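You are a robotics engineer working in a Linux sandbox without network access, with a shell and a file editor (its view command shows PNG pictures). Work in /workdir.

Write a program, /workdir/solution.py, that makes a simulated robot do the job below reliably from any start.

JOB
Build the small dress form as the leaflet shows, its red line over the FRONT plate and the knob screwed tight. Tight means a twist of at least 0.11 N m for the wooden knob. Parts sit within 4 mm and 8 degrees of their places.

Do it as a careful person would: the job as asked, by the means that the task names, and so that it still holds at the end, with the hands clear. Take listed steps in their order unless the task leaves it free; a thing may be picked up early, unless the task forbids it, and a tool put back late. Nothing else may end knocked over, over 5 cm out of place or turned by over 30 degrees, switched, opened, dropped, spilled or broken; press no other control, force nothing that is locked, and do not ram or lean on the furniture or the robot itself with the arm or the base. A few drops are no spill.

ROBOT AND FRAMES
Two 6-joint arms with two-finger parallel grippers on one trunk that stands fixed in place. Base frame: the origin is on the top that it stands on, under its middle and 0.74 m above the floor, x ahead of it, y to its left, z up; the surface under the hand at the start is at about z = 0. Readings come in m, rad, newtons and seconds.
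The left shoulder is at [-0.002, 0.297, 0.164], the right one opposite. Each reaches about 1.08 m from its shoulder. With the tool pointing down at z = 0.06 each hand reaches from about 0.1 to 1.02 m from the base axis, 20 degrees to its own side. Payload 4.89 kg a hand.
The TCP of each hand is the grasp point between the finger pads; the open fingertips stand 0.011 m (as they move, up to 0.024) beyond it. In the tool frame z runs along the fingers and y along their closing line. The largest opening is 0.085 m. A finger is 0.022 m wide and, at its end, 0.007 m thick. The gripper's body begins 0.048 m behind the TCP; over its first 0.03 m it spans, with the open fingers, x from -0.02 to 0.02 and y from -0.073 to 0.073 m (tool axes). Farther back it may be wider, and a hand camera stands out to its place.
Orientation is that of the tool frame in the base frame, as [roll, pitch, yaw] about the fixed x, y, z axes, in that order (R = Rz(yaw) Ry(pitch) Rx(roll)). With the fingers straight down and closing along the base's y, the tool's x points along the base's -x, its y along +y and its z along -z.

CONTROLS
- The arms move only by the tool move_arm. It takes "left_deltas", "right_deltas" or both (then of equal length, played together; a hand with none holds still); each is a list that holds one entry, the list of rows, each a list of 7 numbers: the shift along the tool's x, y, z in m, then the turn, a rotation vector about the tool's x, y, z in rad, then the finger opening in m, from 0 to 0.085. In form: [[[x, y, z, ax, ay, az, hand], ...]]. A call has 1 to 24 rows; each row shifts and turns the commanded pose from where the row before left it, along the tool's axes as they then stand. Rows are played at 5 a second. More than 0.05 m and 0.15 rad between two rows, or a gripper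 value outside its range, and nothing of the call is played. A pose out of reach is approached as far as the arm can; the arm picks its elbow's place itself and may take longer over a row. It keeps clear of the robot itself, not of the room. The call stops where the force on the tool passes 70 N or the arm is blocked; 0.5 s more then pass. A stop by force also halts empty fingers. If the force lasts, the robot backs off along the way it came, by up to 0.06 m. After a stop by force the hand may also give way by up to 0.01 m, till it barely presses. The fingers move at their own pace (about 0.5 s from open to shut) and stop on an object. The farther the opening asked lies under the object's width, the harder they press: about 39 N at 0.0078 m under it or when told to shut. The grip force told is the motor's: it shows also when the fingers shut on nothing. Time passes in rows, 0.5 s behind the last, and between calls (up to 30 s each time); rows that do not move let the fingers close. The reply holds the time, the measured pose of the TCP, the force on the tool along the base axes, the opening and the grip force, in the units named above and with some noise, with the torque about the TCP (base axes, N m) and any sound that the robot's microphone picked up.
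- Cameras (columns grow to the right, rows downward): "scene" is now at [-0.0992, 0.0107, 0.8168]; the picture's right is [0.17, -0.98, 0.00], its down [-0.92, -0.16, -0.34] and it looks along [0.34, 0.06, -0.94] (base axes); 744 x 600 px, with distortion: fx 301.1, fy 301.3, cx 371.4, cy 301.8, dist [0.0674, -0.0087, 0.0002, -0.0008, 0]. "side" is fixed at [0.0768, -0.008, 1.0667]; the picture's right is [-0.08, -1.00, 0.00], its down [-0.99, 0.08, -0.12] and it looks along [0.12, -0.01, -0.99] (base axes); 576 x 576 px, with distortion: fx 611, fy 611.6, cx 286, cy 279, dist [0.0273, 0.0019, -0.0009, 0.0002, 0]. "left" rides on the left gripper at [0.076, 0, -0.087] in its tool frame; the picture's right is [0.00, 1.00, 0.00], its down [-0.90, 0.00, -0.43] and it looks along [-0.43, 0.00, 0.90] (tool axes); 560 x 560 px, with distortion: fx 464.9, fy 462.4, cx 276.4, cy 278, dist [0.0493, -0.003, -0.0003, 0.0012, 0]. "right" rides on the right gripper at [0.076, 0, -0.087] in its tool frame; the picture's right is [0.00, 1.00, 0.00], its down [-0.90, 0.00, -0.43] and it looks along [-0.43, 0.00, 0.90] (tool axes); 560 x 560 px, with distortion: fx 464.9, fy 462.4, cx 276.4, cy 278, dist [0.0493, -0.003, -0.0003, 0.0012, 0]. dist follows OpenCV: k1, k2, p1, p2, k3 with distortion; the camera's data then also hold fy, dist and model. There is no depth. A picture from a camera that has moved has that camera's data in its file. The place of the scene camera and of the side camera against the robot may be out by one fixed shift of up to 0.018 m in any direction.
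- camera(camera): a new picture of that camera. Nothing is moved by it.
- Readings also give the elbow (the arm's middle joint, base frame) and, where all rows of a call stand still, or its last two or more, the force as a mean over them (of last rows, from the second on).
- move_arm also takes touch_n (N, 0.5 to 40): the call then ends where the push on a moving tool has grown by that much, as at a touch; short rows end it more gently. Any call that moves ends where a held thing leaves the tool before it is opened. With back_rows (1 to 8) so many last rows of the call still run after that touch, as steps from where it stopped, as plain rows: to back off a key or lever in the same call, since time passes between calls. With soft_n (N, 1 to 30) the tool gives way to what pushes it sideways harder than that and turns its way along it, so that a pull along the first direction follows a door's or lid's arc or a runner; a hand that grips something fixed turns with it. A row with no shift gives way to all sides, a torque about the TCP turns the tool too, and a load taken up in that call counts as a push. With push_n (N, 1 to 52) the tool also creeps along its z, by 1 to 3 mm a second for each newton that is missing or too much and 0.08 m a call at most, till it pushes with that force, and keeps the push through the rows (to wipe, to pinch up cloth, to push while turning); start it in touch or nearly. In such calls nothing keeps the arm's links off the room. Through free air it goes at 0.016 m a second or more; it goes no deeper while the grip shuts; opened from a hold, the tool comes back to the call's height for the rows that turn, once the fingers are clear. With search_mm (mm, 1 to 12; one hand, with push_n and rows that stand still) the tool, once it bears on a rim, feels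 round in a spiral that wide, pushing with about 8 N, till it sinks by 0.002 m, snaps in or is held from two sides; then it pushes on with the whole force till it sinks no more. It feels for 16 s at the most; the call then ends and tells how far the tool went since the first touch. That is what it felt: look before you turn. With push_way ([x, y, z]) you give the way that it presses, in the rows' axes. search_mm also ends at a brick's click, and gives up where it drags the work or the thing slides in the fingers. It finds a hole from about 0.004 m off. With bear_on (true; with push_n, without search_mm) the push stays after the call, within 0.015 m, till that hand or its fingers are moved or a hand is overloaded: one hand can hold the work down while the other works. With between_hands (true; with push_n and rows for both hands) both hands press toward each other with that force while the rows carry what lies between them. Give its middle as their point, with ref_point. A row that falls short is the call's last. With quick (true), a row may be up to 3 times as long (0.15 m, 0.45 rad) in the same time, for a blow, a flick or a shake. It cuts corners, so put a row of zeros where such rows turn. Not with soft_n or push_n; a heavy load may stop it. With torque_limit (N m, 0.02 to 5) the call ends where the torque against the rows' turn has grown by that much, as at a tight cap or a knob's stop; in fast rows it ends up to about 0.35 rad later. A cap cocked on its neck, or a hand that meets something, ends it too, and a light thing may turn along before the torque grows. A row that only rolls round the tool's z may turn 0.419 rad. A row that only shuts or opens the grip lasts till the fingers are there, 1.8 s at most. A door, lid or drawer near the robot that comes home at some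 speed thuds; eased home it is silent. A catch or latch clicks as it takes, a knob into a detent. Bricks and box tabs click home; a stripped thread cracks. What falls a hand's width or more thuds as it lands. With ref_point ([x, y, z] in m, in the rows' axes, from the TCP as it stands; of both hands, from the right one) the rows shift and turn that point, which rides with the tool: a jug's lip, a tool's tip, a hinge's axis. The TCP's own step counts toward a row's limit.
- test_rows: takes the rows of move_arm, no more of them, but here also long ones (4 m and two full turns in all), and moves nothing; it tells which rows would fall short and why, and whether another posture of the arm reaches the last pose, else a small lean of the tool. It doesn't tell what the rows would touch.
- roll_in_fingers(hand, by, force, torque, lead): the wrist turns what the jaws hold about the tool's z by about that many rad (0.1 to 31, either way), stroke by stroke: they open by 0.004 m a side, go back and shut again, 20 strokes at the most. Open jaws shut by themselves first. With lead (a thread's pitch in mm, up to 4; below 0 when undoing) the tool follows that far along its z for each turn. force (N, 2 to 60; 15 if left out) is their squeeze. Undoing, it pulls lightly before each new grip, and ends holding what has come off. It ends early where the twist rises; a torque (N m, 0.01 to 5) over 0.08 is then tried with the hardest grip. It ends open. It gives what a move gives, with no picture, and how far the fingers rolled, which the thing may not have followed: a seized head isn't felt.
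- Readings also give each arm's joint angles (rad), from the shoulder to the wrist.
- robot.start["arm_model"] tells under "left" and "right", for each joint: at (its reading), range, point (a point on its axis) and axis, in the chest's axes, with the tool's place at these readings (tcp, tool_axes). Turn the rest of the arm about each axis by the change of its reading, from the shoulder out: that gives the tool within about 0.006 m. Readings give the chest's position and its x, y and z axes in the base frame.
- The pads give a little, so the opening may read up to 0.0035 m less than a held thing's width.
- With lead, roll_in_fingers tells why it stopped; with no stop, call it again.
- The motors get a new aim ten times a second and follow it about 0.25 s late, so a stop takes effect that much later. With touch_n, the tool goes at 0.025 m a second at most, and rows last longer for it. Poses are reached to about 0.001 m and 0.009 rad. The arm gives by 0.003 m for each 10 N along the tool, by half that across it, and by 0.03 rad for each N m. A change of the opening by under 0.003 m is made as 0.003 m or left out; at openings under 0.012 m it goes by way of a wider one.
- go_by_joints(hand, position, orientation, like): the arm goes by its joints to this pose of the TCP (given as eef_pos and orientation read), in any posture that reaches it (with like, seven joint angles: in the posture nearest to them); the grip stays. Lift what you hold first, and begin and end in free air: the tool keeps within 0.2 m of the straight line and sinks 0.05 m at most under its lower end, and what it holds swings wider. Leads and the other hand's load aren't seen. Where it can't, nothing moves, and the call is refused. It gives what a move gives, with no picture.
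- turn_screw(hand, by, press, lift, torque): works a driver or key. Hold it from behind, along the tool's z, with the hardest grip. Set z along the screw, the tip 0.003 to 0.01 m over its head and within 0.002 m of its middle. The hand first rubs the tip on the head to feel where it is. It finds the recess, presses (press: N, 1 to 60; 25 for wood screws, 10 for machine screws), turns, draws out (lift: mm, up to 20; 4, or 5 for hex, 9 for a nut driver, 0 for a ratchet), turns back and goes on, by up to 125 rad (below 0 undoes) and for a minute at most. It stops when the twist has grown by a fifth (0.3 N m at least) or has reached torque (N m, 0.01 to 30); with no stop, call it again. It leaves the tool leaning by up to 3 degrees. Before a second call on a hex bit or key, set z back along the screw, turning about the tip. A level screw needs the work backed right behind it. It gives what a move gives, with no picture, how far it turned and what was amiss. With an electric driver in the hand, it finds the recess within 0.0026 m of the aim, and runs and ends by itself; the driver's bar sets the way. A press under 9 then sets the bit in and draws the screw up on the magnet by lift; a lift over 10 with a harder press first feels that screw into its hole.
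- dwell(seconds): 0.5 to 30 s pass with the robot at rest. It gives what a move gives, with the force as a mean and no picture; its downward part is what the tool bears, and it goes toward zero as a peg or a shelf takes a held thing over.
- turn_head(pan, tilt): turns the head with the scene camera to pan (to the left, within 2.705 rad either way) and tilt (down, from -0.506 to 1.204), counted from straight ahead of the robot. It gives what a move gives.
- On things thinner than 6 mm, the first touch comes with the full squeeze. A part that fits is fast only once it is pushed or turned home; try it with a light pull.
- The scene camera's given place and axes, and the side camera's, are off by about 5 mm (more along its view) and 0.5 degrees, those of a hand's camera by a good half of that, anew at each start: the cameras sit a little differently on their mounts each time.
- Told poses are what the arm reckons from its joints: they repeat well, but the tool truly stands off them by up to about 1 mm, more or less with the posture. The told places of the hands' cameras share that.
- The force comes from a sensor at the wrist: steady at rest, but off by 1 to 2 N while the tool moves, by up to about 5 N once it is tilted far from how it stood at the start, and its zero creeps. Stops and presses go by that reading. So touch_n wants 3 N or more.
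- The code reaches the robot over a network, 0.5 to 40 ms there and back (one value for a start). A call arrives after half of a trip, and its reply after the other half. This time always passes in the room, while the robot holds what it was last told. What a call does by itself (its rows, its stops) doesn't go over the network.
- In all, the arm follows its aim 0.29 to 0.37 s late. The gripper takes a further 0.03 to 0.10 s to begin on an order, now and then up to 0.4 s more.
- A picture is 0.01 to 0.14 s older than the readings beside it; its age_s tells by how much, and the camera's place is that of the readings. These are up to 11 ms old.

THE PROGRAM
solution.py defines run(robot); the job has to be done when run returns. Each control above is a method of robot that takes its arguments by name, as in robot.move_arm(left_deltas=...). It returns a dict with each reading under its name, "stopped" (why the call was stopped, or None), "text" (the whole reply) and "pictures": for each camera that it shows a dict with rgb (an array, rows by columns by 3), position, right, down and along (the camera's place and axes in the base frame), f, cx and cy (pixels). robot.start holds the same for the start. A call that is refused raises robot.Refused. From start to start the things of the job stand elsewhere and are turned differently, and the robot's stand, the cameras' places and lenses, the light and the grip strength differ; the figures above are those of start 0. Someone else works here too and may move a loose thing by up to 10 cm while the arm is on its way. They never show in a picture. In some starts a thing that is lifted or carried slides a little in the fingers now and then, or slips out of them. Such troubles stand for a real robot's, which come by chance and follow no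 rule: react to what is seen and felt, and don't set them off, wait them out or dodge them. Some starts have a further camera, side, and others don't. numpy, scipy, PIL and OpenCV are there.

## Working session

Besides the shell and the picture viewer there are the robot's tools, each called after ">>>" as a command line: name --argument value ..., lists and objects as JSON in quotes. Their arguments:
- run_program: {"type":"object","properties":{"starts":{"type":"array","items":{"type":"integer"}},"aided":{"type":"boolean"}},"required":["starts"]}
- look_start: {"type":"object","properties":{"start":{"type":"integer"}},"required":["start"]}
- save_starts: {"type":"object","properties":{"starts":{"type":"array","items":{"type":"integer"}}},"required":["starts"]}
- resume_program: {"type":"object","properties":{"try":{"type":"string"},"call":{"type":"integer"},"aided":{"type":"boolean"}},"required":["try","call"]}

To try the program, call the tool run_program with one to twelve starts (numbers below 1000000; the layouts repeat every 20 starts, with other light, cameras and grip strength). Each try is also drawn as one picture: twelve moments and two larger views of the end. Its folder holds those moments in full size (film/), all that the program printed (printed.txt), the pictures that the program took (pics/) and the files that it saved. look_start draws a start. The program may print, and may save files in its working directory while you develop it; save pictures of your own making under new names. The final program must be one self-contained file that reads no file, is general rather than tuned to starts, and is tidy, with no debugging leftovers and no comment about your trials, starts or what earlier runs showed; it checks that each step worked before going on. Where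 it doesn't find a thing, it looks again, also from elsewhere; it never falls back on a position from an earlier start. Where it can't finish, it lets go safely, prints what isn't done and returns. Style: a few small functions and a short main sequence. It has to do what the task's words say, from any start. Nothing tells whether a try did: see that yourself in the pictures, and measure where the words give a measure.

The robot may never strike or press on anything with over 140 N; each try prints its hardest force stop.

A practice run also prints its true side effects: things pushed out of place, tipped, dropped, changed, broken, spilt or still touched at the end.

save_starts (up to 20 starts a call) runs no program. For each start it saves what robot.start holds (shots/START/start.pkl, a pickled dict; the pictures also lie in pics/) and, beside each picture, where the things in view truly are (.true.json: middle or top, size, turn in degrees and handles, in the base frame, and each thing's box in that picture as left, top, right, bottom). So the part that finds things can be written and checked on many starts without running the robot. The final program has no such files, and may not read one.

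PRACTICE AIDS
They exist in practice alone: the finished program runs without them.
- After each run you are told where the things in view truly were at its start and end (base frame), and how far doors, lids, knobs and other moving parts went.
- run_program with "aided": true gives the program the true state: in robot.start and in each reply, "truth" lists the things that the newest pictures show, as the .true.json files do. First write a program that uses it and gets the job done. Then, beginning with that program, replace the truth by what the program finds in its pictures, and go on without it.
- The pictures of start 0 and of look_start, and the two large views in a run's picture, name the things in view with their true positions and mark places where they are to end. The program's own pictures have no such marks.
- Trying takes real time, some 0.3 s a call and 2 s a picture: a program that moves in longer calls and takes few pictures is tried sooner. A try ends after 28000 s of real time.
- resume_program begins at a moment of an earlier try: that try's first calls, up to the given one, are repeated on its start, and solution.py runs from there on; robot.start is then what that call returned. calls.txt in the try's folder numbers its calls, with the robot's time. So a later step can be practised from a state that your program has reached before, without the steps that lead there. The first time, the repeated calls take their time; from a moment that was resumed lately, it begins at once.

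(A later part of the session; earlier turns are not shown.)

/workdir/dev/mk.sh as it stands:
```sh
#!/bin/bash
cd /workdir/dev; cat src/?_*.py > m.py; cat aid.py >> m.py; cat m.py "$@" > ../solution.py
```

```bash
cd /workdir/dev; cat src/f_plan.py
```

```text
# ------------------------------------------------------------------------------------------ choosing how to hold

@dataclass
class Part:
    base: str           # what it goes onto
    seat: float         # its height there, in mm
    depth: float        # how far it slides to get there
    turns: int          # in how many ways it fits
    lowest: float       # how far down on it the fingers usually come
    headings: tuple     # of the tool in its frame, in degrees: the pads lie on flats
    tilts: tuple        # of the tool, the best first
    holds: tuple        # the heights at which it can be held in any other way


SQUARE, ROUND, SIDEWAYS = (0, 180, 90, 270), tuple(np.arange(16) * 22.5 + 11.25), (0, 180)
BESIDE_POLE = (-36, -31, -45, -22, 65, 55, 0, 15, -12, 30)
PARTS = {
    "pole": Part("foot", 13, 24, 4, 100, SQUARE, (-35, -45), (95, 125, 155)),
    "dish": Part("pole", 24, 222, 4, -1, ROUND, (-37, -45, 0), (-2, 8, 16)),
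    "column": Part("pole", 29, 217, 4, 14, ROUND, (-37, -45, 0), (21,)),
    "hip": Part("pole", 71, 175, 1, 5, SIDEWAYS, BESIDE_POLE, (20, 35, 50)),
    "waist": Part("pole", 121, 125, 1, 7, SIDEWAYS, BESIDE_POLE, (14,)),
    "bust": Part("pole", 149, 97, 1, 62, SQUARE + ROUND, (0, -12), (12, 26, 75)),
    "neck plate": Part("pole", 225, 21, 4, 2, ROUND, (0, -12), (-6, -2, 5, 12, 16)),
    "knob": Part("pole", 235, 11, 6, 6, ROUND, (0,), (14, 19)),
    "arm": Part("bust", 56.3, 17.5, 2, -28, (165, 195, 15, 345), (0, 15, -15, 30, -30), (-20, -50, -75)),
}
ASIDE = {-31: -7, -22: -9, 55: 8}       # by tilt: how far beside the bore the fingers hold, to clear the pole
STANDING = ("dish", "column", "hip", "waist", "bust", "neck plate", "knob")
BACK, LIFT, HOVER = 0.05, 0.045, 0.06


def usual_holds(name):
    """Where the pads are, in the part's frame, to take it upright from above, and what each way costs."""
    part = PARTS[name]
    for rank, tilt in enumerate(part.tilts):
        for heading in part.headings:
            on_shoulders = name == "bust" and heading not in SIDEWAYS
            height = part.lowest + 4 * on_shoulders + 11 * abs(np.sin(np.radians(tilt))) + 9 * np.cos(np.radians(tilt))
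            hook_side = np.cos(np.radians(heading)) if name == "arm" else 0
            aside = ASIDE.get(tilt, 0) + 6 * hook_side      # the pads must not pinch the hook's bracket
            pads = turn("z", np.radians(heading)) @ shift(aside * MM, 0, height * MM) @ pointing(0, np.radians(tilt))
            yield pads, rank + 3 * (hook_side > 0) + 5 * on_shoulders


def other_holds(name):
    """Ways to hold the part from any side, with the pads more or less far over it."""
    part = PARTS[name]
    for heading in {"arm": range(15, 360, 30), "hip": SQUARE, "waist": SQUARE, "bust": SQUARE}.get(name, part.headings):
        for tilt in range(-180, 180, 15):
            for height in part.holds:
                for short in (0, 5, 9, 14):
                    pads = shift(z=height * MM) @ pointing(*np.radians([heading, tilt])) @ shift(z=-short * MM)
                    yield pads, 20 + short
    for heading in range(0, 360, 15) if name in STANDING else ():
        for short in (0, 0.35, 0.6):
            between_ends = shift(*middle(name, np.eye(4))) @ turn("z", np.radians(heading)) @ turn("x", PI / 2)
            yield between_ends @ shift(z=-short * abs(surface(name)[:, 0]).max()), 30 + 10 * short


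def span_between(points, pads, margin=0.0):
    """How far the points reach toward the one and the other pad."""
    x, y, z = placed(inv(pads), points).T
    inside = y[(abs(x) < 0.011 + margin) & (z > -0.028 - margin) & (z < 0.009 + margin)]
    return np.array([inside.min(initial=1), inside.max(initial=-1)])


@cache
def grips(name):
    """The poses of the tool in the part's frame by which it can be held, the widths and the costs."""
    points, rows = surface(name), []
    tree = cKDTree(points)
    for pads, cost in [*usual_holds(name), *other_holds(name)]:
        span = span_between(points, pads)
        width = round(span[1] - span[0], 3)
        if 0.008 < width < WIDEST - 0.006:
            tool = pads @ shift(0, span.mean(), 0.009 - tip_reach(width))
            taper = np.diff(span_between(points, pads, 0.002) - span_between(points, pads, -0.003))[0]
            hand = hand_beads(width + 0.002)
            if cost < 20 or taper < 0.005 and (tree.query(placed(tool, hand[:, :3]))[0] > hand[:, 3] - 0.001).all():
                rows.append((tool, width, cost + 1000 * taper * (cost >= 20)))
    return [np.array(column) for column in zip(*rows)]


def room_for(rig, hand, name, tools, widths, rise):
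    """For each tool pose the room that the arm has in coming there from behind and in rising from it."""
    tools = np.array(tools)
    stations = [tools @ shift(z=-BACK), tools] + [shift(z=z) @ tools for z in np.linspace(0, rise, 4)[1:]]
    joints = joints_for(hand, np.stack(stations, 1)).reshape(len(tools), -1, 6)
    for failed in rig.shunned:
        joints[norm((tools - failed) * [0.04, 0.04, 0.04, 1], axis=(1, 2)) < 0.025] = np.nan
    solids, room = rig.solids(without=[name]), np.zeros(len(tools))
    for i in np.nonzero(abs(np.diff(joints, axis=1)).max((1, 2)) < 0.7)[0]:
        openings = widths[i], min(widths[i] + PLAY[rig.margin], WIDEST)
        gaps = clearance(hand, joints[i], np.concatenate([hand_beads(g, 0.85 * rig.margin) for g in openings]), solids)
        room[i] = (gaps.min() > rig.margin) * np.minimum(gaps, 0.03).mean()
    return room


def rise_from(rig, name, pose):
    """How far a part has to be lifted from this pose to be free."""
    return LIFT if seat_under(rig, name, pose, 0.012) is None else PARTS[kind(name)].depth * MM + HOVER


def is_handy(name, pose):
    """Which grips on the part in this pose come from above and stay off the table."""
    tools, widths, _ = grips(kind(name))
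    x, y, z, height = (pose @ tools)[:, 2].T
    tips = height + z * tip_reach(widths) - 0.011 * abs(x) - (widths + PLAY[WIDE]) / 2 * abs(y)
    return (z < 0.1) & (abs(y) < 0.6) & (tips > 0.001) & (height - 0.115 * z > 0.05)


def merits(rig, name, pose, among):
    """By hand and grip, how well the part can be taken from this pose or brought to it; zero where it can't."""
    tools, widths, costs = grips(kind(name))
    tools, table = pose @ tools, np.zeros((len(HANDS), len(tools)))
    for row, hand, chosen in zip(table, HANDS, (among + table > 0) & is_handy(name, pose)):
        if chosen.any():
            row[chosen] = room_for(rig, hand, name, tools[chosen], widths[chosen], rise_from(rig, name, pose))
    return table * 0.95 ** costs


def seats(rig, name):
    """The poses, in the frame of its base, in which the part may end."""
    part = PARTS[kind(name)]
    poses = turn("z", np.arange(part.turns) * 2 * PI / part.turns) @ shift(z=part.seat * MM)
    if kind(name) == "arm":
        taken = [seat[0, 3] for other, seat in rig.done.items() if kind(other) == "arm"]
        return [pose for pose in poses @ shift(x=58.4 * MM) if all(pose[0, 3] * x < 0 for x in taken)]
    return list(poses)


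def base_of(rig, name):
    return rig.poses[PARTS[kind(name)].base]


def seat_under(rig, name, pose, within):
    """The seat that lies under this pose and is turned most like it, if there is one."""
    offsets = [(pose - base_of(rig, name) @ seat, seat) for seat in seats(rig, name)]
    near = [(norm(off[:3, :3]), seat) for off, seat in offsets if norm(off[:2, 3]) < within and off[2, 3] > -0.03]
    return min(near, key=lambda item: item[0], default=(0, None))[1]


def free_places(rig, name, rests):
    """Poses, in no order, in which the part could rest on the bare table."""
    for k, (x, y, yaw) in enumerate(rig.random.uniform([0.12, -0.42, 0], [0.45, 0.42, 2 * PI], (1200, 3))):
        pose = shift(x, y) @ turn("z", yaw) @ rests[k % len(rests)]
        part = part_beads(name, pose)
        if gap_to_solids(part[None, :, :3], part[:, 3], rig.solids(without=[name]) + MAST)[0] > 0.02:
            yield pose


def stopovers(rig, name, taking, rests, onward):
    """Some free places to which the part can be brought, and from which one of the onward grips can take it."""
    rests = [rest for rest in rests if (taking * is_handy(name, rest)).any() and (onward * is_handy(name, rest)).any()]
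    offers = []
    for place in free_places(rig, name, rests) if rests else ():
        table = taking * merits(rig, name, place, taking)
        if table.any():
            table *= (onward * merits(rig, name, place, onward)).max()
        if table.any():
            offers.append((table, place, False))
        if len(offers) == 10:
            break
    return offers


def options(rig, name):
    """Lists of offers, the most direct first: merits by hand and grip, where to go, and whether that is the seat."""
    pose, usual = rig.poses[name], grips(kind(name))[2] < 20

    def putting(among):
        return [(merits(rig, name, base_of(rig, name) @ seat, among), seat) for seat in seats(rig, name)]

    def seating(among):
        return np.max([table for table, _ in putting(among)], 0)

    for among in (usual, ~usual):
        taking = merits(rig, name, pose, among)
        if among is usual or name not in STANDING:
            yield [(taking * table, seat, True) for table, seat in putting(taking)]
        if name in STANDING:
            yield stopovers(rig, name, taking, [np.eye(4)], seating(usual))
    onward, sides = is_handy(name, np.eye(4)) if name in STANDING else seating(True), on_its_side(name)
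    for rests in (sides, [lying(name, 90, roll) for roll in (90, 270)], [resting(name, pose)]):
        yield stopovers(rig, name, taking, rests, onward)
    for _ in range(3):      # each time one more stopover away from the seat
        onward = np.any([handy for handy in (is_handy(name, rest) for rest in sides) if (onward * handy).any()], 0)
        yield stopovers(rig, name, taking, sides, onward)
    if rig.margin == NARROW:
        yield stopovers(rig, name, taking, [resting(name, pose)], is_handy(name, pose))


def plan(rig, name):
    """The hand, the number of the grip, where to go and whether that is the seat; None if no grip suits."""
    for rig.margin in (WIDE, NARROW):
        for offers in options(rig, name):
            table = np.array([offer[0] * [[1 + 0.1 * (hand == rig.hand)] for hand in HANDS] for offer in offers])
            log("plan", name, len(offers), (table > 0).sum())
            if table.any():
                table *= 1 + rig.whim * rig.random.random(table.shape)
                offer, hand, grip = np.unravel_index(np.argmax(table), table.shape)
                return HANDS[hand], grip, *offers[offer][1:]
    rig.shunned.clear()
    return None


def ways_out(rig, name):
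    """Clear shifts of the part along the table, each with how open a place it leads to."""
    pose, solids, ways = rig.poses[name], rig.solids(without=[name]) + MAST + ROOM[1:], []
    points, over = placed(pose, surface(name))[::5], middle(name, pose) + np.linspace(0.02, 0.2, 7)[:, None] * UP
    for angle, length in rig.random.uniform([0, 0.025], [2 * PI, 0.1], (200, 2)):
        way = length * np.array([np.cos(angle), np.sin(angle), 0])
        gaps = gap_to_solids(points + np.linspace(0 * way, way, 9)[:, None] + 0.004 * UP, 0 * points[:, 0], solids)
        if gaps.min() > min(gaps[0], 0) - 0.002 and (way[0] > 0 or over[0, 0] + way[0] > 0.06):
            ways.append((gaps[-1] + gap_to_solids((over + way)[:, None], np.zeros(1), solids, 0.1).mean(), way))
    return ways


def pokes(rig, name, side):
    """Some poses of the tool in which the shut fingers, leaning this way and that, all but touch that side of a part."""
    pose, fingers = rig.poses[name], hand_beads(0.0)
    own, span = [(pose @ place, size) for place, size in SOLIDS[kind(name)]], np.ptp(surface(name)[:, 2])
    for along, high, heading, tilt, roll in rig.random.random((50, 5)):
        point = middle(name, pose) + (along - 0.5) * (span > 0.1) * span * pose[:3, 2] + (high - 0.5) * 0.01 * UP
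        tool = pointing(2 * PI * heading, 1.25 * tilt) @ turn("z", 2 * PI * roll) @ shift(z=-tip_reach(0.0))
        tools = shift(*(point + np.arange(0, 0.08, 0.003)[:, None] * side).T) @ tool
        yield from tools[gap_to_solids(placed_in_each(tools, fingers[:, :3]), fingers[:, 3], own) > 0.003][:1]


def plan_push(rig, name):
    """How to get a part out of a tight place: the hand, its start, its way, and whether it drags the part by its top."""
    solids, fingers = rig.solids(without=[name]), hand_beads(0.0, 0.85 * NARROW)
    offers = [(merit, way, is_drag) for merit, way in ways_out(rig, name) for is_drag in (False, True)]
    reluctance = rig.random.uniform(0.01, 0.05)     # a push is surer than a drag
    for _, way, is_drag in sorted(offers, key=lambda offer: reluctance * offer[2] - offer[0]):
        for start in pokes(rig, name, UP if is_drag else -unit(way)):
            path = [start @ shift(z=-BACK), start @ shift(z=-BACK / 2), start]
            path += between(start, shift(*way) @ start, 0.015) + [shift(*way) @ path[0]]
            for hand in HANDS:
                joints = joints_for(hand, path)
                if abs(np.diff(joints, axis=0)).max() < 0.7 and clearance(hand, joints, fingers, solids).min() > NARROW:
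                    return hand, start, way, is_drag
    raise Mishap("the fingers can neither grip nor push it")
```

```bash
cd /workdir/dev; cat src/g_find.py
```

```text
# ---------------------------------------------------------------------------------------------- finding the things

SEEN, LIKELY, SURE = 0.55, 0.625, 0.7       # supports: from the least of a real thing to more than chance gives
UPRIGHT = np.array([4 * MM, 4 * MM, 0, 0, 0, 0.04])
ON_TABLE = np.array([4 * MM, 4 * MM, 0.5 * MM, 0.004, 0.004, 0.04])
LOOSE = np.array([4 * MM, 4 * MM, 4 * MM, 0.15, 0.15, 0.15])
SPINNING = np.array([0.5 * MM, 0.5 * MM, 0.5 * MM, 0.005, 0.005, 0.25])
IN_HAND = np.array([2.5 * MM, 1 * MM, 2.5 * MM, 0.01, 0.06, 0.015])
WOBBLE = np.array([1.5 * MM, 1.5 * MM, 0.6 * MM, 0.015, 0.015, 0.025])
SEATED = np.array([3 * MM, 3 * MM, 3 * MM, 0.02, 0.02, 0.04])
OVERVIEW = [np.array([0.25, y, 0]) for y in (-0.25, 0, 0.25)]
REGIONS = [np.array([x, y, 0]) for x in (0.15, 0.4) for y in (0, 0.28, -0.28)]
SPOTS = [np.array([x, y, 0]) for x in (0.08, 0.26, 0.44, 0.6) for y in np.arange(-0.45, 0.82, 0.18)]


def relocate(rig, views, name, slack, least=SEEN):
    """Corrects the known pose of a part from the views; tells whether it is there."""
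    pose, score = locate(views, name, rig.poses[name], slack, shift(*middle(name, rig.poses[name])))
    log("relocate", name, to_twist(inv(rig.poses[name]) @ pose) * 1000, score, has_its_colour(views, name, pose))
    if score < least or not has_its_colour(views, name, pose):
        return False
    rig.poses[name] = pose
    return True


def shown(views, name, pose):
    """How much of a thing's outline the views should show."""
    return sum(len(outline(view, name, pose)[0]) for view in views)


def best_of(views, name, poses, slack, is_possible=lambda pose: True, lead=1.0):
    """The one of these rough poses that accounts for the most edges, corrected, and its score; the first has a lead."""
    found = []
    for pose in poses:
        pose = fit(views, name, pose, slack, shift(*middle(name, pose)), reaches=(14, 9, 6, 4, 2.5, 2))[0]
        score = is_possible(pose) * (support(views, name, pose) + 0.15 * red_line(views, name, pose))
        found.append((max(score - 0.4, 0) * shown(views, name, pose) * (1 if found else lead), pose, score))
    return max(found, key=lambda item: item[0], default=(0, None, 0))[1:]


def could_lie(rig, name, pose, leeway=0.0):
    """Whether a part in this pose would be neither in the air nor inside of something."""
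    points = placed(pose, surface(name))
    gaps = gap_to_solids(points[:, None], np.zeros(1), rig.solids(without=[name]) + MAST + ROOM[:1])
    is_borne = points[:, 2].min() < 0.03 or seat_under(rig, name, pose, 0.012) is not None
    is_own_place = gap_to_solids(middle(name, pose)[None, None], np.zeros(1), rig.solids([name, "pole", *PEGS]))[0] > 0
    return is_borne and is_own_place and gaps.min() < 0.006 + leeway and (gaps < -0.002 - leeway).mean() < 0.12


def look_alikes(name, pose):
    """This pose and those for which it could be mistaken: the part turned over, or the round knob turned any way."""
    if name == "knob":
        turns = [pose, np.eye(4), turn("x", PI)] + [turn("z", k * PI / 4) @ turn("x", PI / 2) for k in range(8)]
    elif name == "column":      # its two ends are alike
        turns = [pose @ turn("x", PI * (pose[2, 2] < -0.5))]
    else:
        turns = [pose @ turn("z", spin) @ turn("x", flip) for spin in (0, PI) for flip in (0, PI)]
    return [shift(*middle(name, pose) - middle(name, other)) @ other for other in turns]


def inspect(rig, name, guess):
    """Looks closely at a part that is known only roughly; gives its pose and the score."""
    rig.poses[name] = guess
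    views = rig.look_at(middle(name, guess), 0.18, 3, (28, 14, 42, -25), through=[name])
    del rig.poses[name]
    fits = [locate(views, name, pose, LOOSE, shift(*middle(name, pose)))[0] for pose in look_alikes(name, guess)]
    fits = [locate(views, name, pose, SPINNING, pose)[0] for pose in fits]
    pose, score = best_of(views, name, fits, LOOSE, lambda pose: could_lie(rig, name, pose), 1.08)
    log("inspect", name, to_twist(pose) * 1000, score, has_its_colour(views, name, pose))
    is_in_view = shown(views, name, pose) > 0.3 * shown([view.only() for view in views], name, pose)
    return pose, score * is_in_view * has_its_colour(views, name, pose)


def candidates(rig, views, name, spot):
    """The poses near a spot, the best first, in which the views may show the part."""
    rests, found = [lying(name, tilt, roll) for tilt in range(0, 360, 30) for roll in (0, 90)], []
    for place in search(views, name, spot + 0.004 * UP, 0.11, rests)[:8]:
        poses = [pose for pose in place if could_lie(rig, name, pose, 0.004) and has_its_colour(views, name, pose)]
        found.append(best_of(views, name, poses[:6], LOOSE, lambda pose: could_lie(rig, name, pose, 0.002)))
    log("hunt", name, spot, [(round(float(s), 2), (middle(name, p) * 1000).round().tolist()) for p, s in found if s > 0.4])
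    return [pose for pose, score in sorted(found, key=lambda item: -item[1]) if score > SEEN - 0.05][:2]


def guesses(rig, name):
    """Rough poses of a lost part: where it came from, on top of its base, or on the table, the nearest first."""
    seat, last = seat_under(rig, name, rig.lost[name], 0.03), middle(name, rig.lost[name]) * [1, 1, 0]
    if 0 < norm(rig.lost[name] - rig.former[name]) and norm((rig.lost[name] - rig.former[name])[:2, 3]) < 0.02:
        yield rig.former[name]
    if seat is not None:
        yield base_of(rig, name) @ seat @ shift(z=max(PARTS[kind(name)].depth - 11, 7) * MM)
    for spot in [last] + sorted(SPOTS, key=lambda other: norm(other - last)):
        try:
            views = rig.look_at(spot + 0.03 * UP, 0.3, 2, (14, 0, -15, 28), through=rig.poses)
        except Mishap:
            continue
        yield from candidates(rig, views, name, spot)


def hunt(rig, name):
    """Searches for a lost part till it is found beyond doubt, or else takes the best find."""
    best = None, 0
    for least in (LIKELY, SEEN):
        for guess in guesses(rig, name):
            best = max(best, inspect(rig, name, guess), key=lambda found: found[1])
            if best[1] > SURE:
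                break
        if best[1] > least:
            rig.poses[name] = best[0]
            del rig.lost[name]
            return
        rig.whim = 1
    raise Defeat(f"the {name} is nowhere to be seen")


def is_there(rig, name):
    """Looks at a part where it is thought to be, and if need be again from other sides."""
    if not any(name in rig.loads[board] for board in PEGS):
        rig.poses[name], score = inspect(rig, name, rig.poses[name])
        return score > LIKELY
    point = middle(name, rig.poses[name])
    return (relocate(rig, rig.look_at(point, 0.18, through=[name]), name, ON_TABLE)
            or relocate(rig, rig.look_at(point, 0.2, 2, (28, 14, 42), through=[name]), name, ON_TABLE))


def seek(rig, views, carrier, spots, least):
    """Finds the leaflet, a board or the foot near one of the spots; tells whether it is there."""
    views, shape, found = [view.only("fingers", "mast") for view in views], rig.laden(carrier), []
    for spot in spots:
        poses = [pose for place, count in zip(search(views, shape, spot, 0.15, [np.eye(4)]), (4, 1)) for pose in place[:count]]
        found.append(best_of(views, shape, poses, 3 * UPRIGHT))
        if found[-1][1] > 0.78:
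            break
    pose, score = max(found, key=lambda item: item[1])
    log("seek", carrier, to_twist(pose) * 1000, np.array([item[1] for item in found]))
    if score > least:
        rig.place(carrier, pose)
    return score > least


def calibrate(rig, hand):
    """Finds how the hand's camera sits on its mount, from views of the foot from several sides."""
    foot = rig.poses["foot"]
    views = rig.look_at(placed(foot, 0.03 * UP), 0.16, 4, (28, 0, 14, -15, 40), [hand], ["foot"])
    rig.poses["foot"], rig.corrections[hand] = fit(views, "foot", foot, UPRIGHT, foot, reaches=(20, 14, 10, 7, 5, 3, 2),
                                                   camera_slack=[3 * MM] * 3 + [0.006] * 3)
    log("calibrate", hand, len(views), to_twist(rig.corrections[hand]) * 1000, to_twist(rig.poses["foot"]) * 1000)


def look_over(rig, carrier):
    """Looks more closely at a board or the foot, and searches for the parts that are missing on it."""
    shape, pose = rig.laden(carrier), rig.poses[carrier]
    views = rig.look_at(middle(carrier, pose), 0.3, 2, (14, 0, 28, -15), through=rig.poses)
    fits = [locate([view.only("fingers", "mast") for view in views], shape, pose @ turn("z", k * PI / 2), UPRIGHT, pose)
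            for k in range(4 if carrier == "foot" else 1)]
    log("look over", carrier, np.array([f[1] for f in fits]), to_twist(inv(pose) @ fits[0][0]) * 1000)
    rig.place(carrier, max(fits, key=lambda item: item[1])[0])
    for name in PEGS.get(carrier, ()):
        if name in rig.loads[carrier] and not (relocate(rig, views, name, ON_TABLE / 3, 0.65) or is_there(rig, name)):
            rig.lost[name] = rig.remove(name)
            hunt(rig, name)


def survey(rig):
    """Finds everything on the table, first from high up and then from nearer."""
    views, missing = [], list(rig.loads)
    for slants, least in (((0, 14, -15), SEEN + 0.1), ((28, 14), SEEN)):
        views += [view for spot in OVERVIEW for view in rig.look_at(spot, 0.52, 1, slants, through=rig.poses)]
        missing = [carrier for carrier in missing if not seek(rig, views, carrier, REGIONS, least)]
        if not missing:
            break
    else:
        raise Defeat(f"the {missing[0]} is nowhere to be seen")
    rig.unseen = []
    for hand in sorted(HANDS, key=lambda hand: hand != rig.hand):
        calibrate(rig, hand)
    for carrier in ("foot", *PEGS):
        look_over(rig, carrier)


def follow(rig, carrier):
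    """Looks from high up whether a board or the foot has been moved, and if so finds it again."""
    pose = rig.poses[carrier]
    views = rig.look_at(pose[:3, 3], 0.45, 2, through=rig.poses)
    nearby, score = locate([view.only("fingers", "mast") for view in views], rig.laden(carrier), pose, UPRIGHT, pose)
    log("follow", carrier, to_twist(inv(pose) @ nearby) * 1000, score)
    if seek(rig, views, carrier, [pose[:3, 3]], max(score + 0.1, SEEN)):
        look_over(rig, carrier)
    elif score > SEEN and norm(to_twist(inv(pose) @ nearby) * [1, 1, 1, 0.1, 0.1, 0.1]) > 0.003:
        rig.place(carrier, nearby)
        look_over(rig, carrier)


def find(rig, name):
    """Makes sure where a part is, even if it has fallen or been moved."""
    for board in PEGS:
        if name in rig.loads[board]:
            if not rig.whim and is_there(rig, name):
                return
            follow(rig, board)
    if name in rig.poses and not is_there(rig, name):
        rig.lost[name] = rig.remove(name)
    if name in rig.lost:
        hunt(rig, name)


def clear_the_view(rig):
    """Raises each hand over everything on the table, draws it out from under the shelf and parks it."""
    rig.unseen = UNSEEN
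    for rig.hand in sorted(HANDS, key=lambda hand: rig.now[f"{hand}_eef_pos"][0]):
        for x in (0.58, 0.33):
            rig.slide(shift(min(x - rig.tool[0, 3], 0), 0, max(0.295 - rig.tool[2, 3], 0)) @ rig.tool, 0.02)
        rig.park()


def nominal(rig, name):
    """Where the foot or a built-in part is if the pole stands straight."""
    return rig.poses["foot"] @ rig.done.get(name, np.eye(4))


def locate_base(rig, views, name):
    """Corrects the pose of what a part goes onto, and of all that is built with it, unless it is out of sight."""
    if shown(views, name, rig.poses[name]) < 30:
        log("base out of sight")
        return
    slack = ON_TABLE / 2 if name == "foot" else WOBBLE
    pose, score = locate(views, name, nominal(rig, name), slack, rig.poses["foot"] @ shift(z=0.025))
    log("base", name, to_twist(inv(nominal(rig, name)) @ pose) * 1000, score)
    if score < SEEN - 0.1:
        raise Mishap(f"the {name} is not where it was")
    change = pose @ inv(rig.poses[name])
    for other in {name, *rig.done}:
        rig.poses[other] = change @ rig.poses[other]


def locate_in_hand(rig, view, name):
    pose, score = locate([view], name, rig.tool @ rig.held[name], IN_HAND, rig.tool @ shift(z=0.012))
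    if score < SEEN + 0.15:
        pose, score = locate([view], name, pose, 3 * IN_HAND, rig.tool @ shift(z=0.012))
    if kind(name) == "arm":
        pose, score = locate([view], name, pose, SPINNING / 2, pose)
    if name == "pole" and (slid := brass_beyond(view, pose)) > 0.003:
        pose, score = locate([view], name, pose @ shift(z=-slid), IN_HAND / 2, rig.tool @ shift(z=0.012))
    log("in hand", name, to_twist(inv(rig.tool @ rig.held[name]) @ pose) * 1000, score)
    if score > SEEN - 0.1:
        rig.held[name] = inv(rig.tool) @ pose
        view.screens[name] = placed(pose, shape_of(name).faces)


def is_seated(rig, name, pose):
    """Looks from several sides whether the part sits in this pose, and notes where it is, or that it is lost."""
    last = rig.lost.pop(name, pose)
    rig.poses[name] = pose
    for count, least in ((2, SURE), (4, LIKELY)):
        views = rig.look_at(middle(name, pose), 0.18, count, (42, 28, 55), through=[name, "pole"])
        if relocate(rig, views, name, SEATED, least):
            break
    else:
        rig.lost[name] = last
        rig.remove(name)
        return False
    miss, backward = to_twist(inv(pose) @ rig.poses[name]), rig.poses[name] @ turn("z", PI)
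    log("seated", name, miss * 1000, red_line(views, name, rig.poses[name]), red_line(views, name, backward))
    if red_line(views, name, backward) > red_line(views, name, rig.poses[name]) + 0.6:
        rig.poses[name] = backward
        return False
    return norm(miss[:2]) < 0.01 and abs(miss[2]) < 0.003 and norm(miss[3:5]) < 0.1
```

```bash
cd /workdir/dev; cat src/h_job.py; cat aid.py guard.py cont.py res.py
```

```text
# ---------------------------------------------------------------------------------------------------------- the job

STEPS = ("pole", "dish", "column", "hip", "waist", "bust", "neck plate", "knob", "first arm", "second arm")
NUDGES = [(0, 0), (0, 0), (1.2, 0), (-1.2, 0), (0, 1.2), (0, -1.2), (2.5, 0), (-2.5, 0)]
TWISTS = np.radians([0, 5, -5, 10, -10, 15, -15])
TIGHT = 0.15
TRIES = 18


def withdraw(rig):
    """Opens the fingers a little and backs away."""
    rig.held.clear()
    rig.set_opening(rig.gap + PLAY[rig.margin])
    rig.feel(rig.tool @ shift(z=-BACK), 0.005, 10)


def grasp(rig, name, hand, grip):
    """Shuts the fingers on the part; gives the load that the empty hand reads in this attitude."""
    in_part, width = (column[grip] for column in grips(kind(name))[:2])
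    log("take", name, hand, to_twist(in_part) * 1000, width)
    rig.shunned.append(rig.poses[name] @ in_part)
    rig.use(hand)
    rig.set_opening(width + PLAY[rig.margin])
    rig.reach(rig.poses[name] @ in_part @ shift(z=-BACK))
    if not relocate(rig, [rig.snap()], name, ON_TABLE / 2, SEEN - 0.1 * rig.whim):
        raise Mishap("it is not where it was")
    tare = rig.load()
    rig.feel(rig.poses[name] @ in_part, 0.004, 7)
    if (inv(rig.tool) @ rig.poses[name] @ in_part)[2, 3] > 0.004:
        log("short by", to_twist(inv(rig.tool) @ rig.poses[name] @ in_part) * 1000)
        rig.feel(rig.tool @ shift(z=-BACK), 0.005, 10)
        raise Mishap("the fingers met something")
    rig.set_opening(width - 0.012)
    log("gap", rig.gap, rig.reading("grasp_force"), rig.reading("force"))
    if abs(rig.gap - width) > 0.005:
        withdraw(rig)
        raise Mishap("the fingers missed it")
    rig.shunned.pop()
    return tare


def lift(rig, name, tare):
    """Lifts the part clear, further if it slides in the fingers; puts it back if anything comes with it."""
    gripped, pose = rig.tool, rig.remove(name)
    clear = pose[2, 3] + rise_from(rig, name, pose)
    rig.held[name] = inv(gripped) @ pose
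    if kind(name) == "arm" and pose[2, 2] > 0.99:
        rig.slide(pose @ inv(HANGING) @ inv(rig.held[name]))
    for height in (pose[2, 3] + 0.01, clear, clear, clear):
        rise = height - (rig.tool @ rig.held[name])[2, 3]
        if rise < 0.005:
            break
        touched = rig.feel(shift(z=rise) @ rig.tool, 0.004, 15)
        weight = rig.load() - tare
        log("lifted", name, rig.gap, weight)
        if touched or weight > (1.9 if kind(name) == "arm" else 3.2):
            rig.feel(gripped, 0.002, 15)
            rig.poses[name] = pose
            withdraw(rig)
            raise Mishap("it did not come free")
        if height == clear:
            locate_in_hand(rig, rig.snap(), name)


def set_down(rig, name, place):
    rig.reach(shift(z=LIFT) @ place @ inv(rig.held[name]))
    locate_in_hand(rig, rig.snap(), name)
    rig.feel(shift(z=0.008) @ place @ inv(rig.held[name]), 0.004)
    touched = rig.feel(shift(z=-0.008) @ place @ inv(rig.held[name]), force=5)
    log("set down", touched, to_twist(inv(place) @ rig.tool @ rig.held[name]) * 1000)
    rig.poses[name] = shift(z=place[2, 3] - (rig.tool @ rig.held[name])[2, 3]) @ rig.tool @ rig.held[name]
    withdraw(rig)


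def push_free(rig, name):
    """Pushes or drags a part that lies where it can't be gripped a little way along the table."""
    hand, start, way, is_drag = plan_push(rig, name)
    log("push", name, hand, to_twist(start) * 1000, way * 1000, is_drag)
    rig.use(hand)
    rig.set_opening(0)
    rig.reach(start @ shift(z=-BACK))
    touched = rig.feel(start, 0.003, 5)
    if is_drag and (touched or rig.feel(shift(z=-0.02) @ start, force=5)):
        stroke = [rig.tool] * 3 + between(rig.tool, shift(*way) @ rig.tool, 0.003)
        rig.play(stroke, push_n=8, push_way=(-UP @ start[:3, :3]).tolist())
    elif not touched:
        rig.feel(shift(*way) @ rig.tool, 0.003, 5)
    rig.poses[name] = shift(*(rig.tool - start)[:2, 3]) @ rig.poses[name]
    rig.feel(rig.tool @ shift(z=-BACK), 0.005, 10)


def tool_over(rig, name, seat, height, x=0.0, y=0.0, twist=0.0):
    """The pose of the tool that holds the part so high over its seat, nudged and twisted."""
    return base_of(rig, name) @ seat @ shift(x * MM, y * MM, height) @ turn("z", twist) @ inv(rig.held[name])


def height_over(rig, name, seat):
    return (inv(base_of(rig, name) @ seat) @ rig.tool @ rig.held[name])[2, 3]


def peep_at(rig, base, above):
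    """A pose of the tool beside this one from which the camera sees most of the base past the held part."""
    angles = np.arange(8) * PI / 4
    tools = np.concatenate([above[None]] + [shift(r * np.cos(angles), r * np.sin(angles)) @ above for r in (0.04, 0.07)])
    lens = rig.snap().picture
    seen = [len(outline(View(lens, tool @ CAMERA, rig.screens(tool)), base, rig.poses[base])[0]) for tool in tools]
    log("peep", np.array(seen), rig.has_room(tools) * 1)
    return tools[np.argmax(np.minimum(seen, 0.8 * max(seen)) * rig.has_room(tools))]


def aim(rig, name, seat):
    """Brings the part over its seat, looking at both on the way."""
    part, views = PARTS[kind(name)], []
    rig.reach(peep_at(rig, part.base, tool_over(rig, name, seat, part.depth * MM + HOVER)))
    for is_last in (False, True):
        if is_last:
            rig.reach(tool_over(rig, name, seat, part.depth * MM + 0.035))
            rig.feel(tool_over(rig, name, seat, part.depth * MM + 0.012), 0.005)
        views.append(rig.snap())
        locate_in_hand(rig, views[-1], name)
        locate_base(rig, views, part.base)


def hand_passes_pole(rig, name, seat):
    """Whether the hand, as it now holds the part, stays off the pole all the way down."""
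    heights = np.arange(0, PARTS[kind(name)].depth, 2) * MM
    tools, hand = shift(z=heights) @ seat @ inv(rig.held[name]), hand_beads(rig.gap)
    return gap_to_solids(placed_in_each(tools, hand[:, :3]), hand[:, 3], SOLIDS["pole"]).min() > 0.001


def start_onto(rig, name, seat, nudge):
    """Feels whether the part goes onto its base; where it only catches part of the way, tries small twists."""
    depth = PARTS[kind(name)].depth * MM
    for twist in TWISTS:
        rig.feel(tool_over(rig, name, seat, min(height_over(rig, name, seat), depth) + 0.004, *nudge, twist), 0.003)
        touched = rig.feel(tool_over(rig, name, seat, max(depth - 0.018, 0.003), *nudge, twist), force=6)
        height = height_over(rig, name, seat)
        log("try", nudge, twist, touched, height * 1000, rig.reading("force"))
        if not touched or height < (depth - 0.0015 if name == "knob" else 0.004):
            rig.held[name] = rig.held[name] @ turn("z", -twist)
            return True
        if height > depth - 0.004:
            break
    return False


def slide_home(rig, name, seat):
    """Lowers the part, giving way to its base; tells whether something bears it then."""
    if height_over(rig, name, seat) > 0.01:
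        rig.feel(tool_over(rig, name, seat, 0.005), 0.004, 12, soft_n=2)
    touched = height_over(rig, name, seat) > 0.012 or rig.feel(tool_over(rig, name, seat, -0.006))
    log("seat", height_over(rig, name, seat) * 1000, rig.reading("force"))
    return touched or height_over(rig, name, seat) > -0.0045


def screw_tight(rig, seat):
    """Turns the knob, which is between the fingers and on its stud, till it is tight, and lets go."""
    rig.held.clear()
    rig.poses["knob"] = base_of(rig, "knob") @ seat
    for _ in range(5):
        rig.now = rig.robot.roll_in_fingers(hand=rig.hand, by=20, force=30, torque=TIGHT, lead=1.25)
        log("rolled", rig.now.get("fingers rolled"), rig.now["stopped"], rig.tool[:3, 3] * 1000)
        rig.is_tight = "torque asked for" in str(rig.now["stopped"])
        if rig.now["stopped"]:
            break
    withdraw(rig)


def put_on(rig, name, seat):
    """Puts the held part into its seat and lets go."""
    for nudge in NUDGES:
        aim(rig, name, seat)
        if PARTS[kind(name)].base == "pole" and not hand_passes_pole(rig, name, seat):
            rig.feel(tool_over(rig, name, seat, PARTS[kind(name)].depth * MM + HOVER), 0.005)
            raise Mishap("it has slid in the fingers")
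        if start_onto(rig, name, seat, nudge):
            if name == "knob":
                return screw_tight(rig, seat)
            if slide_home(rig, name, seat):
                rig.poses[name] = settled(name, base_of(rig, name) @ seat)
                return withdraw(rig)
        rig.feel(tool_over(rig, name, seat, PARTS[kind(name)].depth * MM + 0.015), 0.004, 20, soft_n=2)
    raise Mishap("it would not go on")


def put_aside(rig, name):
    """Lays the held part on a free place of the table: as flat as the hand can get it there."""
    flat = [np.eye(4)] * 24 * (name in STANDING) + on_its_side(name)
    for rests in [flat] + [[lying(name, tilt, roll) for roll in range(0, 360, 15)] for tilt in (80, 65, 45)]:
        for place in free_places(rig, name, rests):
            if room_for(rig, rig.hand, name, [place @ inv(rig.held[name])], [rig.gap], LIFT)[0]:
                return set_down(rig, name, place)
    raise Mishap("there is no room to put it down")


def bring(rig, name):
    """Takes the part a stage on: to its seat, or to a place on the table where a better grip is to be had."""
    if rig.held:
        put_aside(rig, name)
        follow(rig, "foot")
    find(rig, name)
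    seat = seat_under(rig, name, rig.poses[name], 0.006)
    if not (choice := plan(rig, name)):
        return push_free(rig, name)
    hand, grip, end, is_seat = choice
    tare = grasp(rig, name, hand, grip)
    if name == "knob" and seat is not None:
        return screw_tight(rig, seat)
    lift(rig, name, tare)
    return put_on(rig, name, end) if is_seat else set_down(rig, name, end)


def is_built_in(rig, name):
    """If the part was last known over a seat, looks whether it sits there, and if so counts it as built in."""
    last = rig.poses.get(name, rig.lost.get(name))
    seat = None if rig.held else seat_under(rig, name, last, 0.03)
    if seat is None:
        return False
    place = rig.done.get(PARTS[kind(name)].base, np.eye(4)) @ settled(name, seat)
    if not is_seated(rig, name, rig.poses["foot"] @ place) or name == "knob" and not rig.is_tight:
        return False
    rig.done[name] = shift(*place[:3, 3]) if name == "pole" else place
    rig.poses[name] = nominal(rig, name)
    return True


def build_in(rig, name):
    """Brings one part into its place, by as many tries as it takes, within reason."""
    rig.whim, trouble = 0, "it does not sit in its place"
    rig.done.pop(name, None)
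    for _ in range(TRIES):
        try:
            if is_built_in(rig, name):
                return
            bring(rig, name)
        except (Mishap, rig.robot.Refused) as mishap:
            rig.whim, trouble = 1, mishap
            log("MISHAP", mishap)
            if name in rig.lost and rig.gap < WIDEST - 0.005:
                withdraw(rig)
    raise Defeat(f"no way to build in the {name}: {trouble}")


def finish(rig):
    """Puts down what is still held and parks the hand."""
    try:
        for name in list(rig.held):
            put_aside(rig, name)
        rig.park()
    except (Mishap, rig.robot.Refused) as mishap:
        print(f"The hand could not be parked: {mishap}.")


def run(robot):
    rig = Rig(robot)
    try:
        clear_the_view(rig)
        survey(rig)
        for name in (*STEPS, "first arm"):      # the first arm is checked again once the second hangs
            log("=====", name, rig.now["time"])
            build_in(rig, name)
    except (Defeat, Mishap, robot.Refused) as trouble:
        print(f"Stopped: {trouble}. Not done: {', '.join(name for name in STEPS if name not in rig.done)}.")
    finish(rig)

# ---- dev hooks
import pickle,time
np.set_printoptions(precision=3,suppress=True,linewidth=220)
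LOG=open('log.txt','a') if __name__!='m' else None
def log(*a):
    f=lambda x: ('%.3f'%x if isinstance(x,(float,np.floating)) else np.array2string(x,precision=1 if abs(x).max()>4 else 3) if isinstance(x,np.ndarray) and x.ndim and x.size else x)
    print(*map(f,a),flush=True,file=LOG)
NAMES={'iron foot':'foot','square pole':'pole','pin dish':'dish','wooden column':'column','hip piece':'hip','waist piece':'waist','bust piece':'bust','neck plate':'neck plate','wooden knob':'knob','dress form leaflet':'leaflet','body parts board':'body board','stand parts board':'stand board','arm':'first arm'}
def true_poses(things):
    out={}
    for t in things['things'] if isinstance(things,dict) else things:
        if t['name'] not in NAMES: continue
        n=NAMES[t['name']]; n='second arm' if n in out else n
        T=shift(*t['centre'])@turn('z',np.radians(t['yaw']))
        if kind(n)=='arm': T=T@turn('y',np.radians(t['tilt']))@shift(.0033,0,.061)
        else: T=T@turn('x',-np.radians(t['tilt']))@shift(0,{'hip':-.0023,'bust':.0034}.get(n,0),-t['size'][2]/2)
        out[n]=T
    return out
_snap=Rig.snap; COUNT=[0]
def snap(self):
    cam=self.robot.camera; box={}
    class Spy:
        def camera(s,**k): box['r']=cam(**k); return box['r']
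    robot,self.robot=self.robot,Spy(); v=_snap(self); self.robot=robot; COUNT[0]+=1
    pic={k:x for k,x in v.picture.items() if k!='rgb'}; pic['png']=cv2.imencode('.png',v.picture['rgb'])[1]
    pickle.dump(dict(picture=pic,pose=v.pose,tool=self.tool,gap=self.reading('finger_gap'),hand=self.hand,poses=dict(self.poses),held=dict(self.held),done=list(self.done),lost=dict(self.lost),truth=box['r'].get('truth'),corr=dict(self.corrections),time=self.now['time']),open('v%03d.pkl'%COUNT[0],'wb'))
    log('snap',COUNT[0],self.now['time']); return v
Rig.snap=snap
_play=Rig.play
def play(self,poses,**o):
    r=_play(self,poses,**o)
    if r: log('stopped:',r)
    for k in self.now:
        if 'sound' in k or 'heard' in k: log('SOUND',k,self.now[k])
    return r
Rig.play=play
_run=run; _log=log; N={'MISHAP':0,'hunt':0,'DROP':0}
class Abort(BaseException): pass
def log(*a):
    _log(*a)
    if a[0] in N:
        N[a[0]]+=1
        if N['MISHAP']>9+2*N['DROP'] or N['hunt']>16+5*N['DROP']: N['MISHAP']=N['hunt']=-999; raise Abort()
def run(robot):
    import traceback
    try: _run(robot); log('END',N); print('END',N)
    except BaseException as e:
        log(traceback.format_exc()); r=robot.camera(camera='scene'); print('CRASH',repr(e))
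def run(robot):
    rig=restore(robot)
    for n in [*rig.held,*rig.lost]: rig.former[n]=shift(9,9,9)
    try:
        for name in [n for n in STEPS if n not in rig.done]+['first arm']:
            log("=====", name, rig.now["time"]); build_in(rig,name)
    except (Defeat, Mishap, robot.Refused) as mishap: print('Stopped at',mishap)
    finish(rig)
# res.py RUN N : prints a snippet that restores the rig as at view N
import sys,glob,pickle,numpy as np
r,_,s=sys.argv[1].partition('.')
d=pickle.load(open(glob.glob(f'../runs/{int(r):03d}_start{s or "*"}')[0]+'/v%03d.pkl'%int(sys.argv[2]),'rb'))
L=lambda D:'{'+','.join('%r:np.array(%r)'%(k,np.round(v,7).tolist()) for k,v in D.items())+'}'
P=d['poses']
done=d['done'] if isinstance(d['done'],dict) else None
print(f'''
def restore(robot):
    rig=Rig(robot); rig.hand={d['hand']!r}; rig.poses={L(P)}; rig.held={L(d['held'])}; rig.corrections={L(d['corr'])}
    rig.lost={L(d.get('lost',{}))}
    rig.openings[rig.hand]=max({min(float(d['gap']),.085)}-0.012*bool(rig.held),0)
    if rig.openings[rig.hand]>0.083: rig.openings[rig.hand]=0.085
    for n in {list(d['done'])!r}:
        seat=seat_under(rig,n,rig.poses[n],0.02)
        rig.done[n]=shift(*seat[:3,3]) if n=='pole' else rig.done[PARTS[kind(n)].base]@settled(n,seat)
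    for b in PEGS:
        for n in list(rig.loads[b]):
            if n not in rig.poses or norm((rig.poses[b]@rig.loads[b][n]-rig.poses[n])[:3,3])>0.006: del rig.loads[b][n]
    rig.is_tight='knob' in rig.done
    COUNT[0]={int(sys.argv[2])}
    return rig
''')
```

```bash
cd /workdir/dev; grep -n -E "MISHAP|=====|hunt|push|^take|set down|snap" ../runs/032_start239/log.txt | awk -F: '$1>0' | sed -n '/second arm/,$p' | head -5; grep -n -E "MISHAP|=====|hunt|push|^take|set down" ../runs/032_start239/log.txt | tail -60 | cut -c1-200
```

```text
57:===== pole 118.300
62:take pole left [    9.1    -0.    126.7 -2996.2     0.    944.7] 0.010
90:===== dish 177.800
95:take dish left [   5.3    3.6   21.3 2695.   817.5 -901.7] 0.058
123:===== column 254.700
128:take column left [   9.     1.8   39.9 2907.6  286.4 -972.9] 0.028
156:===== hip 326.800
162:take hip right [ -13.3    1.4   28.2    0.  2757.6    0. ] 0.054
176:set down True [ 0.5 -0.2 -0.1 -2.8 -4.5  1.7]
185:take hip left [    6.8     1.4    28.1 -2987.8     0.    970.8] 0.054
214:===== waist 478.700
220:take waist right [  -7.9    0.    31.7    0.  2513.3    0. ] 0.043
233:MISHAP it slipped out of the fingers
238:hunt waist [0.367 0.394 0.   ] [(0.92, [363.0, 391.0, 14.0]), (0.56, [257.0, 296.0, 17.0]), (0.5, [362.0, 378.0, 35.0]), (0.47, [366.0, 403.0, 35.0]), (0.47, [254.0, 309.0, 35.0])]
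247:take waist left [   14.     -0.     32.  -3027.3     0.    839.6] 0.043
285:===== bust 652.200
290:take bust left [  -0.     0.3   86.4    0.  3141.6    0. ] 0.026
318:===== neck plate 710.600
323:take neck plate left [   3.1    0.6   27.8 3089.2  304.3 -324.7] 0.030
351:===== knob 770.500
356:take knob left [    0.     -0.     30.3 -2428.5  1993.      0. ] 0.027
386:===== first arm 971.600
391:take first arm left [   5.6    1.5   -3.4 3114.7  410.1   -0. ] 0.021
403:MISHAP it slipped out of the fingers
408:hunt first arm [ 0.311 -0.322  0.   ] [(0.86, [298.0, -337.0, 11.0]), (0.62, [274.0, -321.0, 41.0]), (0.59, [227.0, -317.0, 11.0]), (0.52, [238.0, -231.0, 9.0]), (0.49, [248.0, -250.0, 40.0]), (0.
423:take first arm left [   -5.4   -20.    -50.  -1399.4 -1073.8 -1399.4] 0.019
436:set down True [ 0.4  0.1  0.2  3.2  4.1 -2.8]
451:take first arm right [   -7.6   -13.6   -20.  -1399.4 -1073.8 -1399.4] 0.029
465:set down True [ 0.3  1.4 -0.4 -3.6  4.3 -5.7]
480:take first arm right [   -7.6   -13.6   -20.  -1014.2  1321.7  1014.2] 0.029
493:set down True [-0.086 -1.668  0.449  0.147  3.085 -3.498]
508:take first arm right [   -7.6   -13.6   -20.  -1014.2  1321.7  1014.2] 0.029
521:set down True [ 0.1  0.7 -0.4 -5.4 -4.1  1.3]
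536:take first arm right [   -7.6   -13.6   -20.  -1014.2  1321.7  1014.2] 0.029
549:set down True [ 0.6  0.  -0.2 -6.5  2.   5.1]
564:take first arm right [   -8.9   -18.4   -20.  -1014.2  1321.7  1014.2] 0.029
577:set down True [ 0.211 -0.549 -0.008 -0.288 -1.814 -0.092]
592:take first arm right [   -7.6   -13.6   -20.  -1014.2  1321.7  1014.2] 0.029
605:set down True [-0.282 -0.906  0.171  0.98  -2.209 -2.412]
620:take first arm right [   -7.6   -13.6   -20.  -1014.2  1321.7  1014.2] 0.029
633:set down True [ 0.4  1.7 -0.1 -8.2  0.2 -4.1]
648:take first arm left [   -7.6   -13.6   -20.  -1014.2  1321.7  1014.2] 0.029
662:set down True [-0.3 -1.2 -0.1 -5.3  2.3 -1.5]
677:take first arm left [   -8.9   -18.4   -20.  -1399.4 -1073.8 -1399.4] 0.029
690:set down True [ 0.838  1.026 -0.124 -0.569 -1.574 -2.292]
705:take first arm left [   -7.6   -13.6   -20.  -1399.4 -1073.8 -1399.4] 0.029
718:set down True [ 0.8  0.7 -0.2 -6.5  4.9 -1.1]
733:take first arm left [   -8.7   -17.8   -14.8 -1176.8  1533.6   903. ] 0.029
746:set down True [-0.1 -0.4 -1.1 -2.3 -0.7 -4.6]
761:take first arm left [   -7.6   -13.6   -20.  -1399.4 -1073.8 -1399.4] 0.029
774:set down True [-0.3  1.2 -0.1 -6.6 -5.8  4. ]
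776:END {'MISHAP': 2, 'hunt': 2, 'DROP': 0}
```

```bash
cd /workdir/dev; python res.py 32.237 55 > r.py; ./mk.sh r.py cont.py guard.py; sed -n 185,195p ../runs/032_start237/calls.txt | cut -c1-200
```

```text
185 517.7 s move_arm
186 517.7 s camera
187 520.3 s move_arm
188 520.4 s camera
189 521.8 s move_arm
190 521.8 s camera
191 535.3 s move_arm
192 538.9 s move_arm
193 543.1 s move_arm
194 545.6 s move_arm
195 548.5 s move_arm
```

>>> resume_program --try "032_start237" --call 190

```text
start 237: the program ran to its end; ended at 1802 s after 457 calls; force stops 0; side effects: none; picture: runs/037_start237/film.png
truly, at the start (base frame, m): iron foot middle [0.169, -0.01, 0.019], turned -76.0 degrees; square pole middle [0.181, 0.293, 0.131], turned -90.0 degrees; pin dish middle [0.164, 0.19, 0.021], turned -90.0 degrees; wooden column middle [0.069, 0.293, 0.029], turned -90.0 degrees; hip piece middle [0.076, -0.156, 0.033], turned -89.0 degrees; waist piece middle [0.077, -0.26, 0.022], turned -89.0 degrees; bust piece middle [0.171, -0.158, 0.046], turned -89.0 degrees; neck plate middle [0.064, 0.225, 0.013], turned -90.0 degrees; arm middle [0.157, -0.283, 0.083], turned -89.0 degrees; arm middle [0.207, -0.281, 0.083], turned -89.0 degrees; wooden knob middle [0.064, 0.159, 0.022], turned -90.0 degrees; dress form leaflet middle [0.359, -0.003, 0.133], turned -91.0 degrees; body parts board middle [0.127, -0.207, 0.067], turned -89.0 degrees
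truly, at the end (base frame, m): iron foot middle [0.169, -0.01, 0.019], turned -76.0 degrees; square pole middle [0.169, -0.01, 0.135], turned 13.0 degrees; pin dish middle [0.169, -0.01, 0.044], turned -167.0 degrees; wooden column middle [0.169, -0.01, 0.063], turned -78.0 degrees; hip piece middle [0.171, -0.01, 0.109], turned -78.0 degrees; waist piece middle [0.169, -0.01, 0.148], turned -78.0 degrees; bust piece middle [0.166, -0.011, 0.2], turned -78.0 degrees; neck plate middle [0.169, -0.01, 0.243], turned 12.0 degrees; arm middle [0.159, 0.041, 0.159], turned 102.0 degrees; arm middle [0.181, -0.063, 0.159], turned -78.0 degrees; wooden knob middle [0.169, -0.01, 0.262], turned -138.0 degrees
END {'MISHAP': 2, 'hunt': 8, 'DROP': 0}
```

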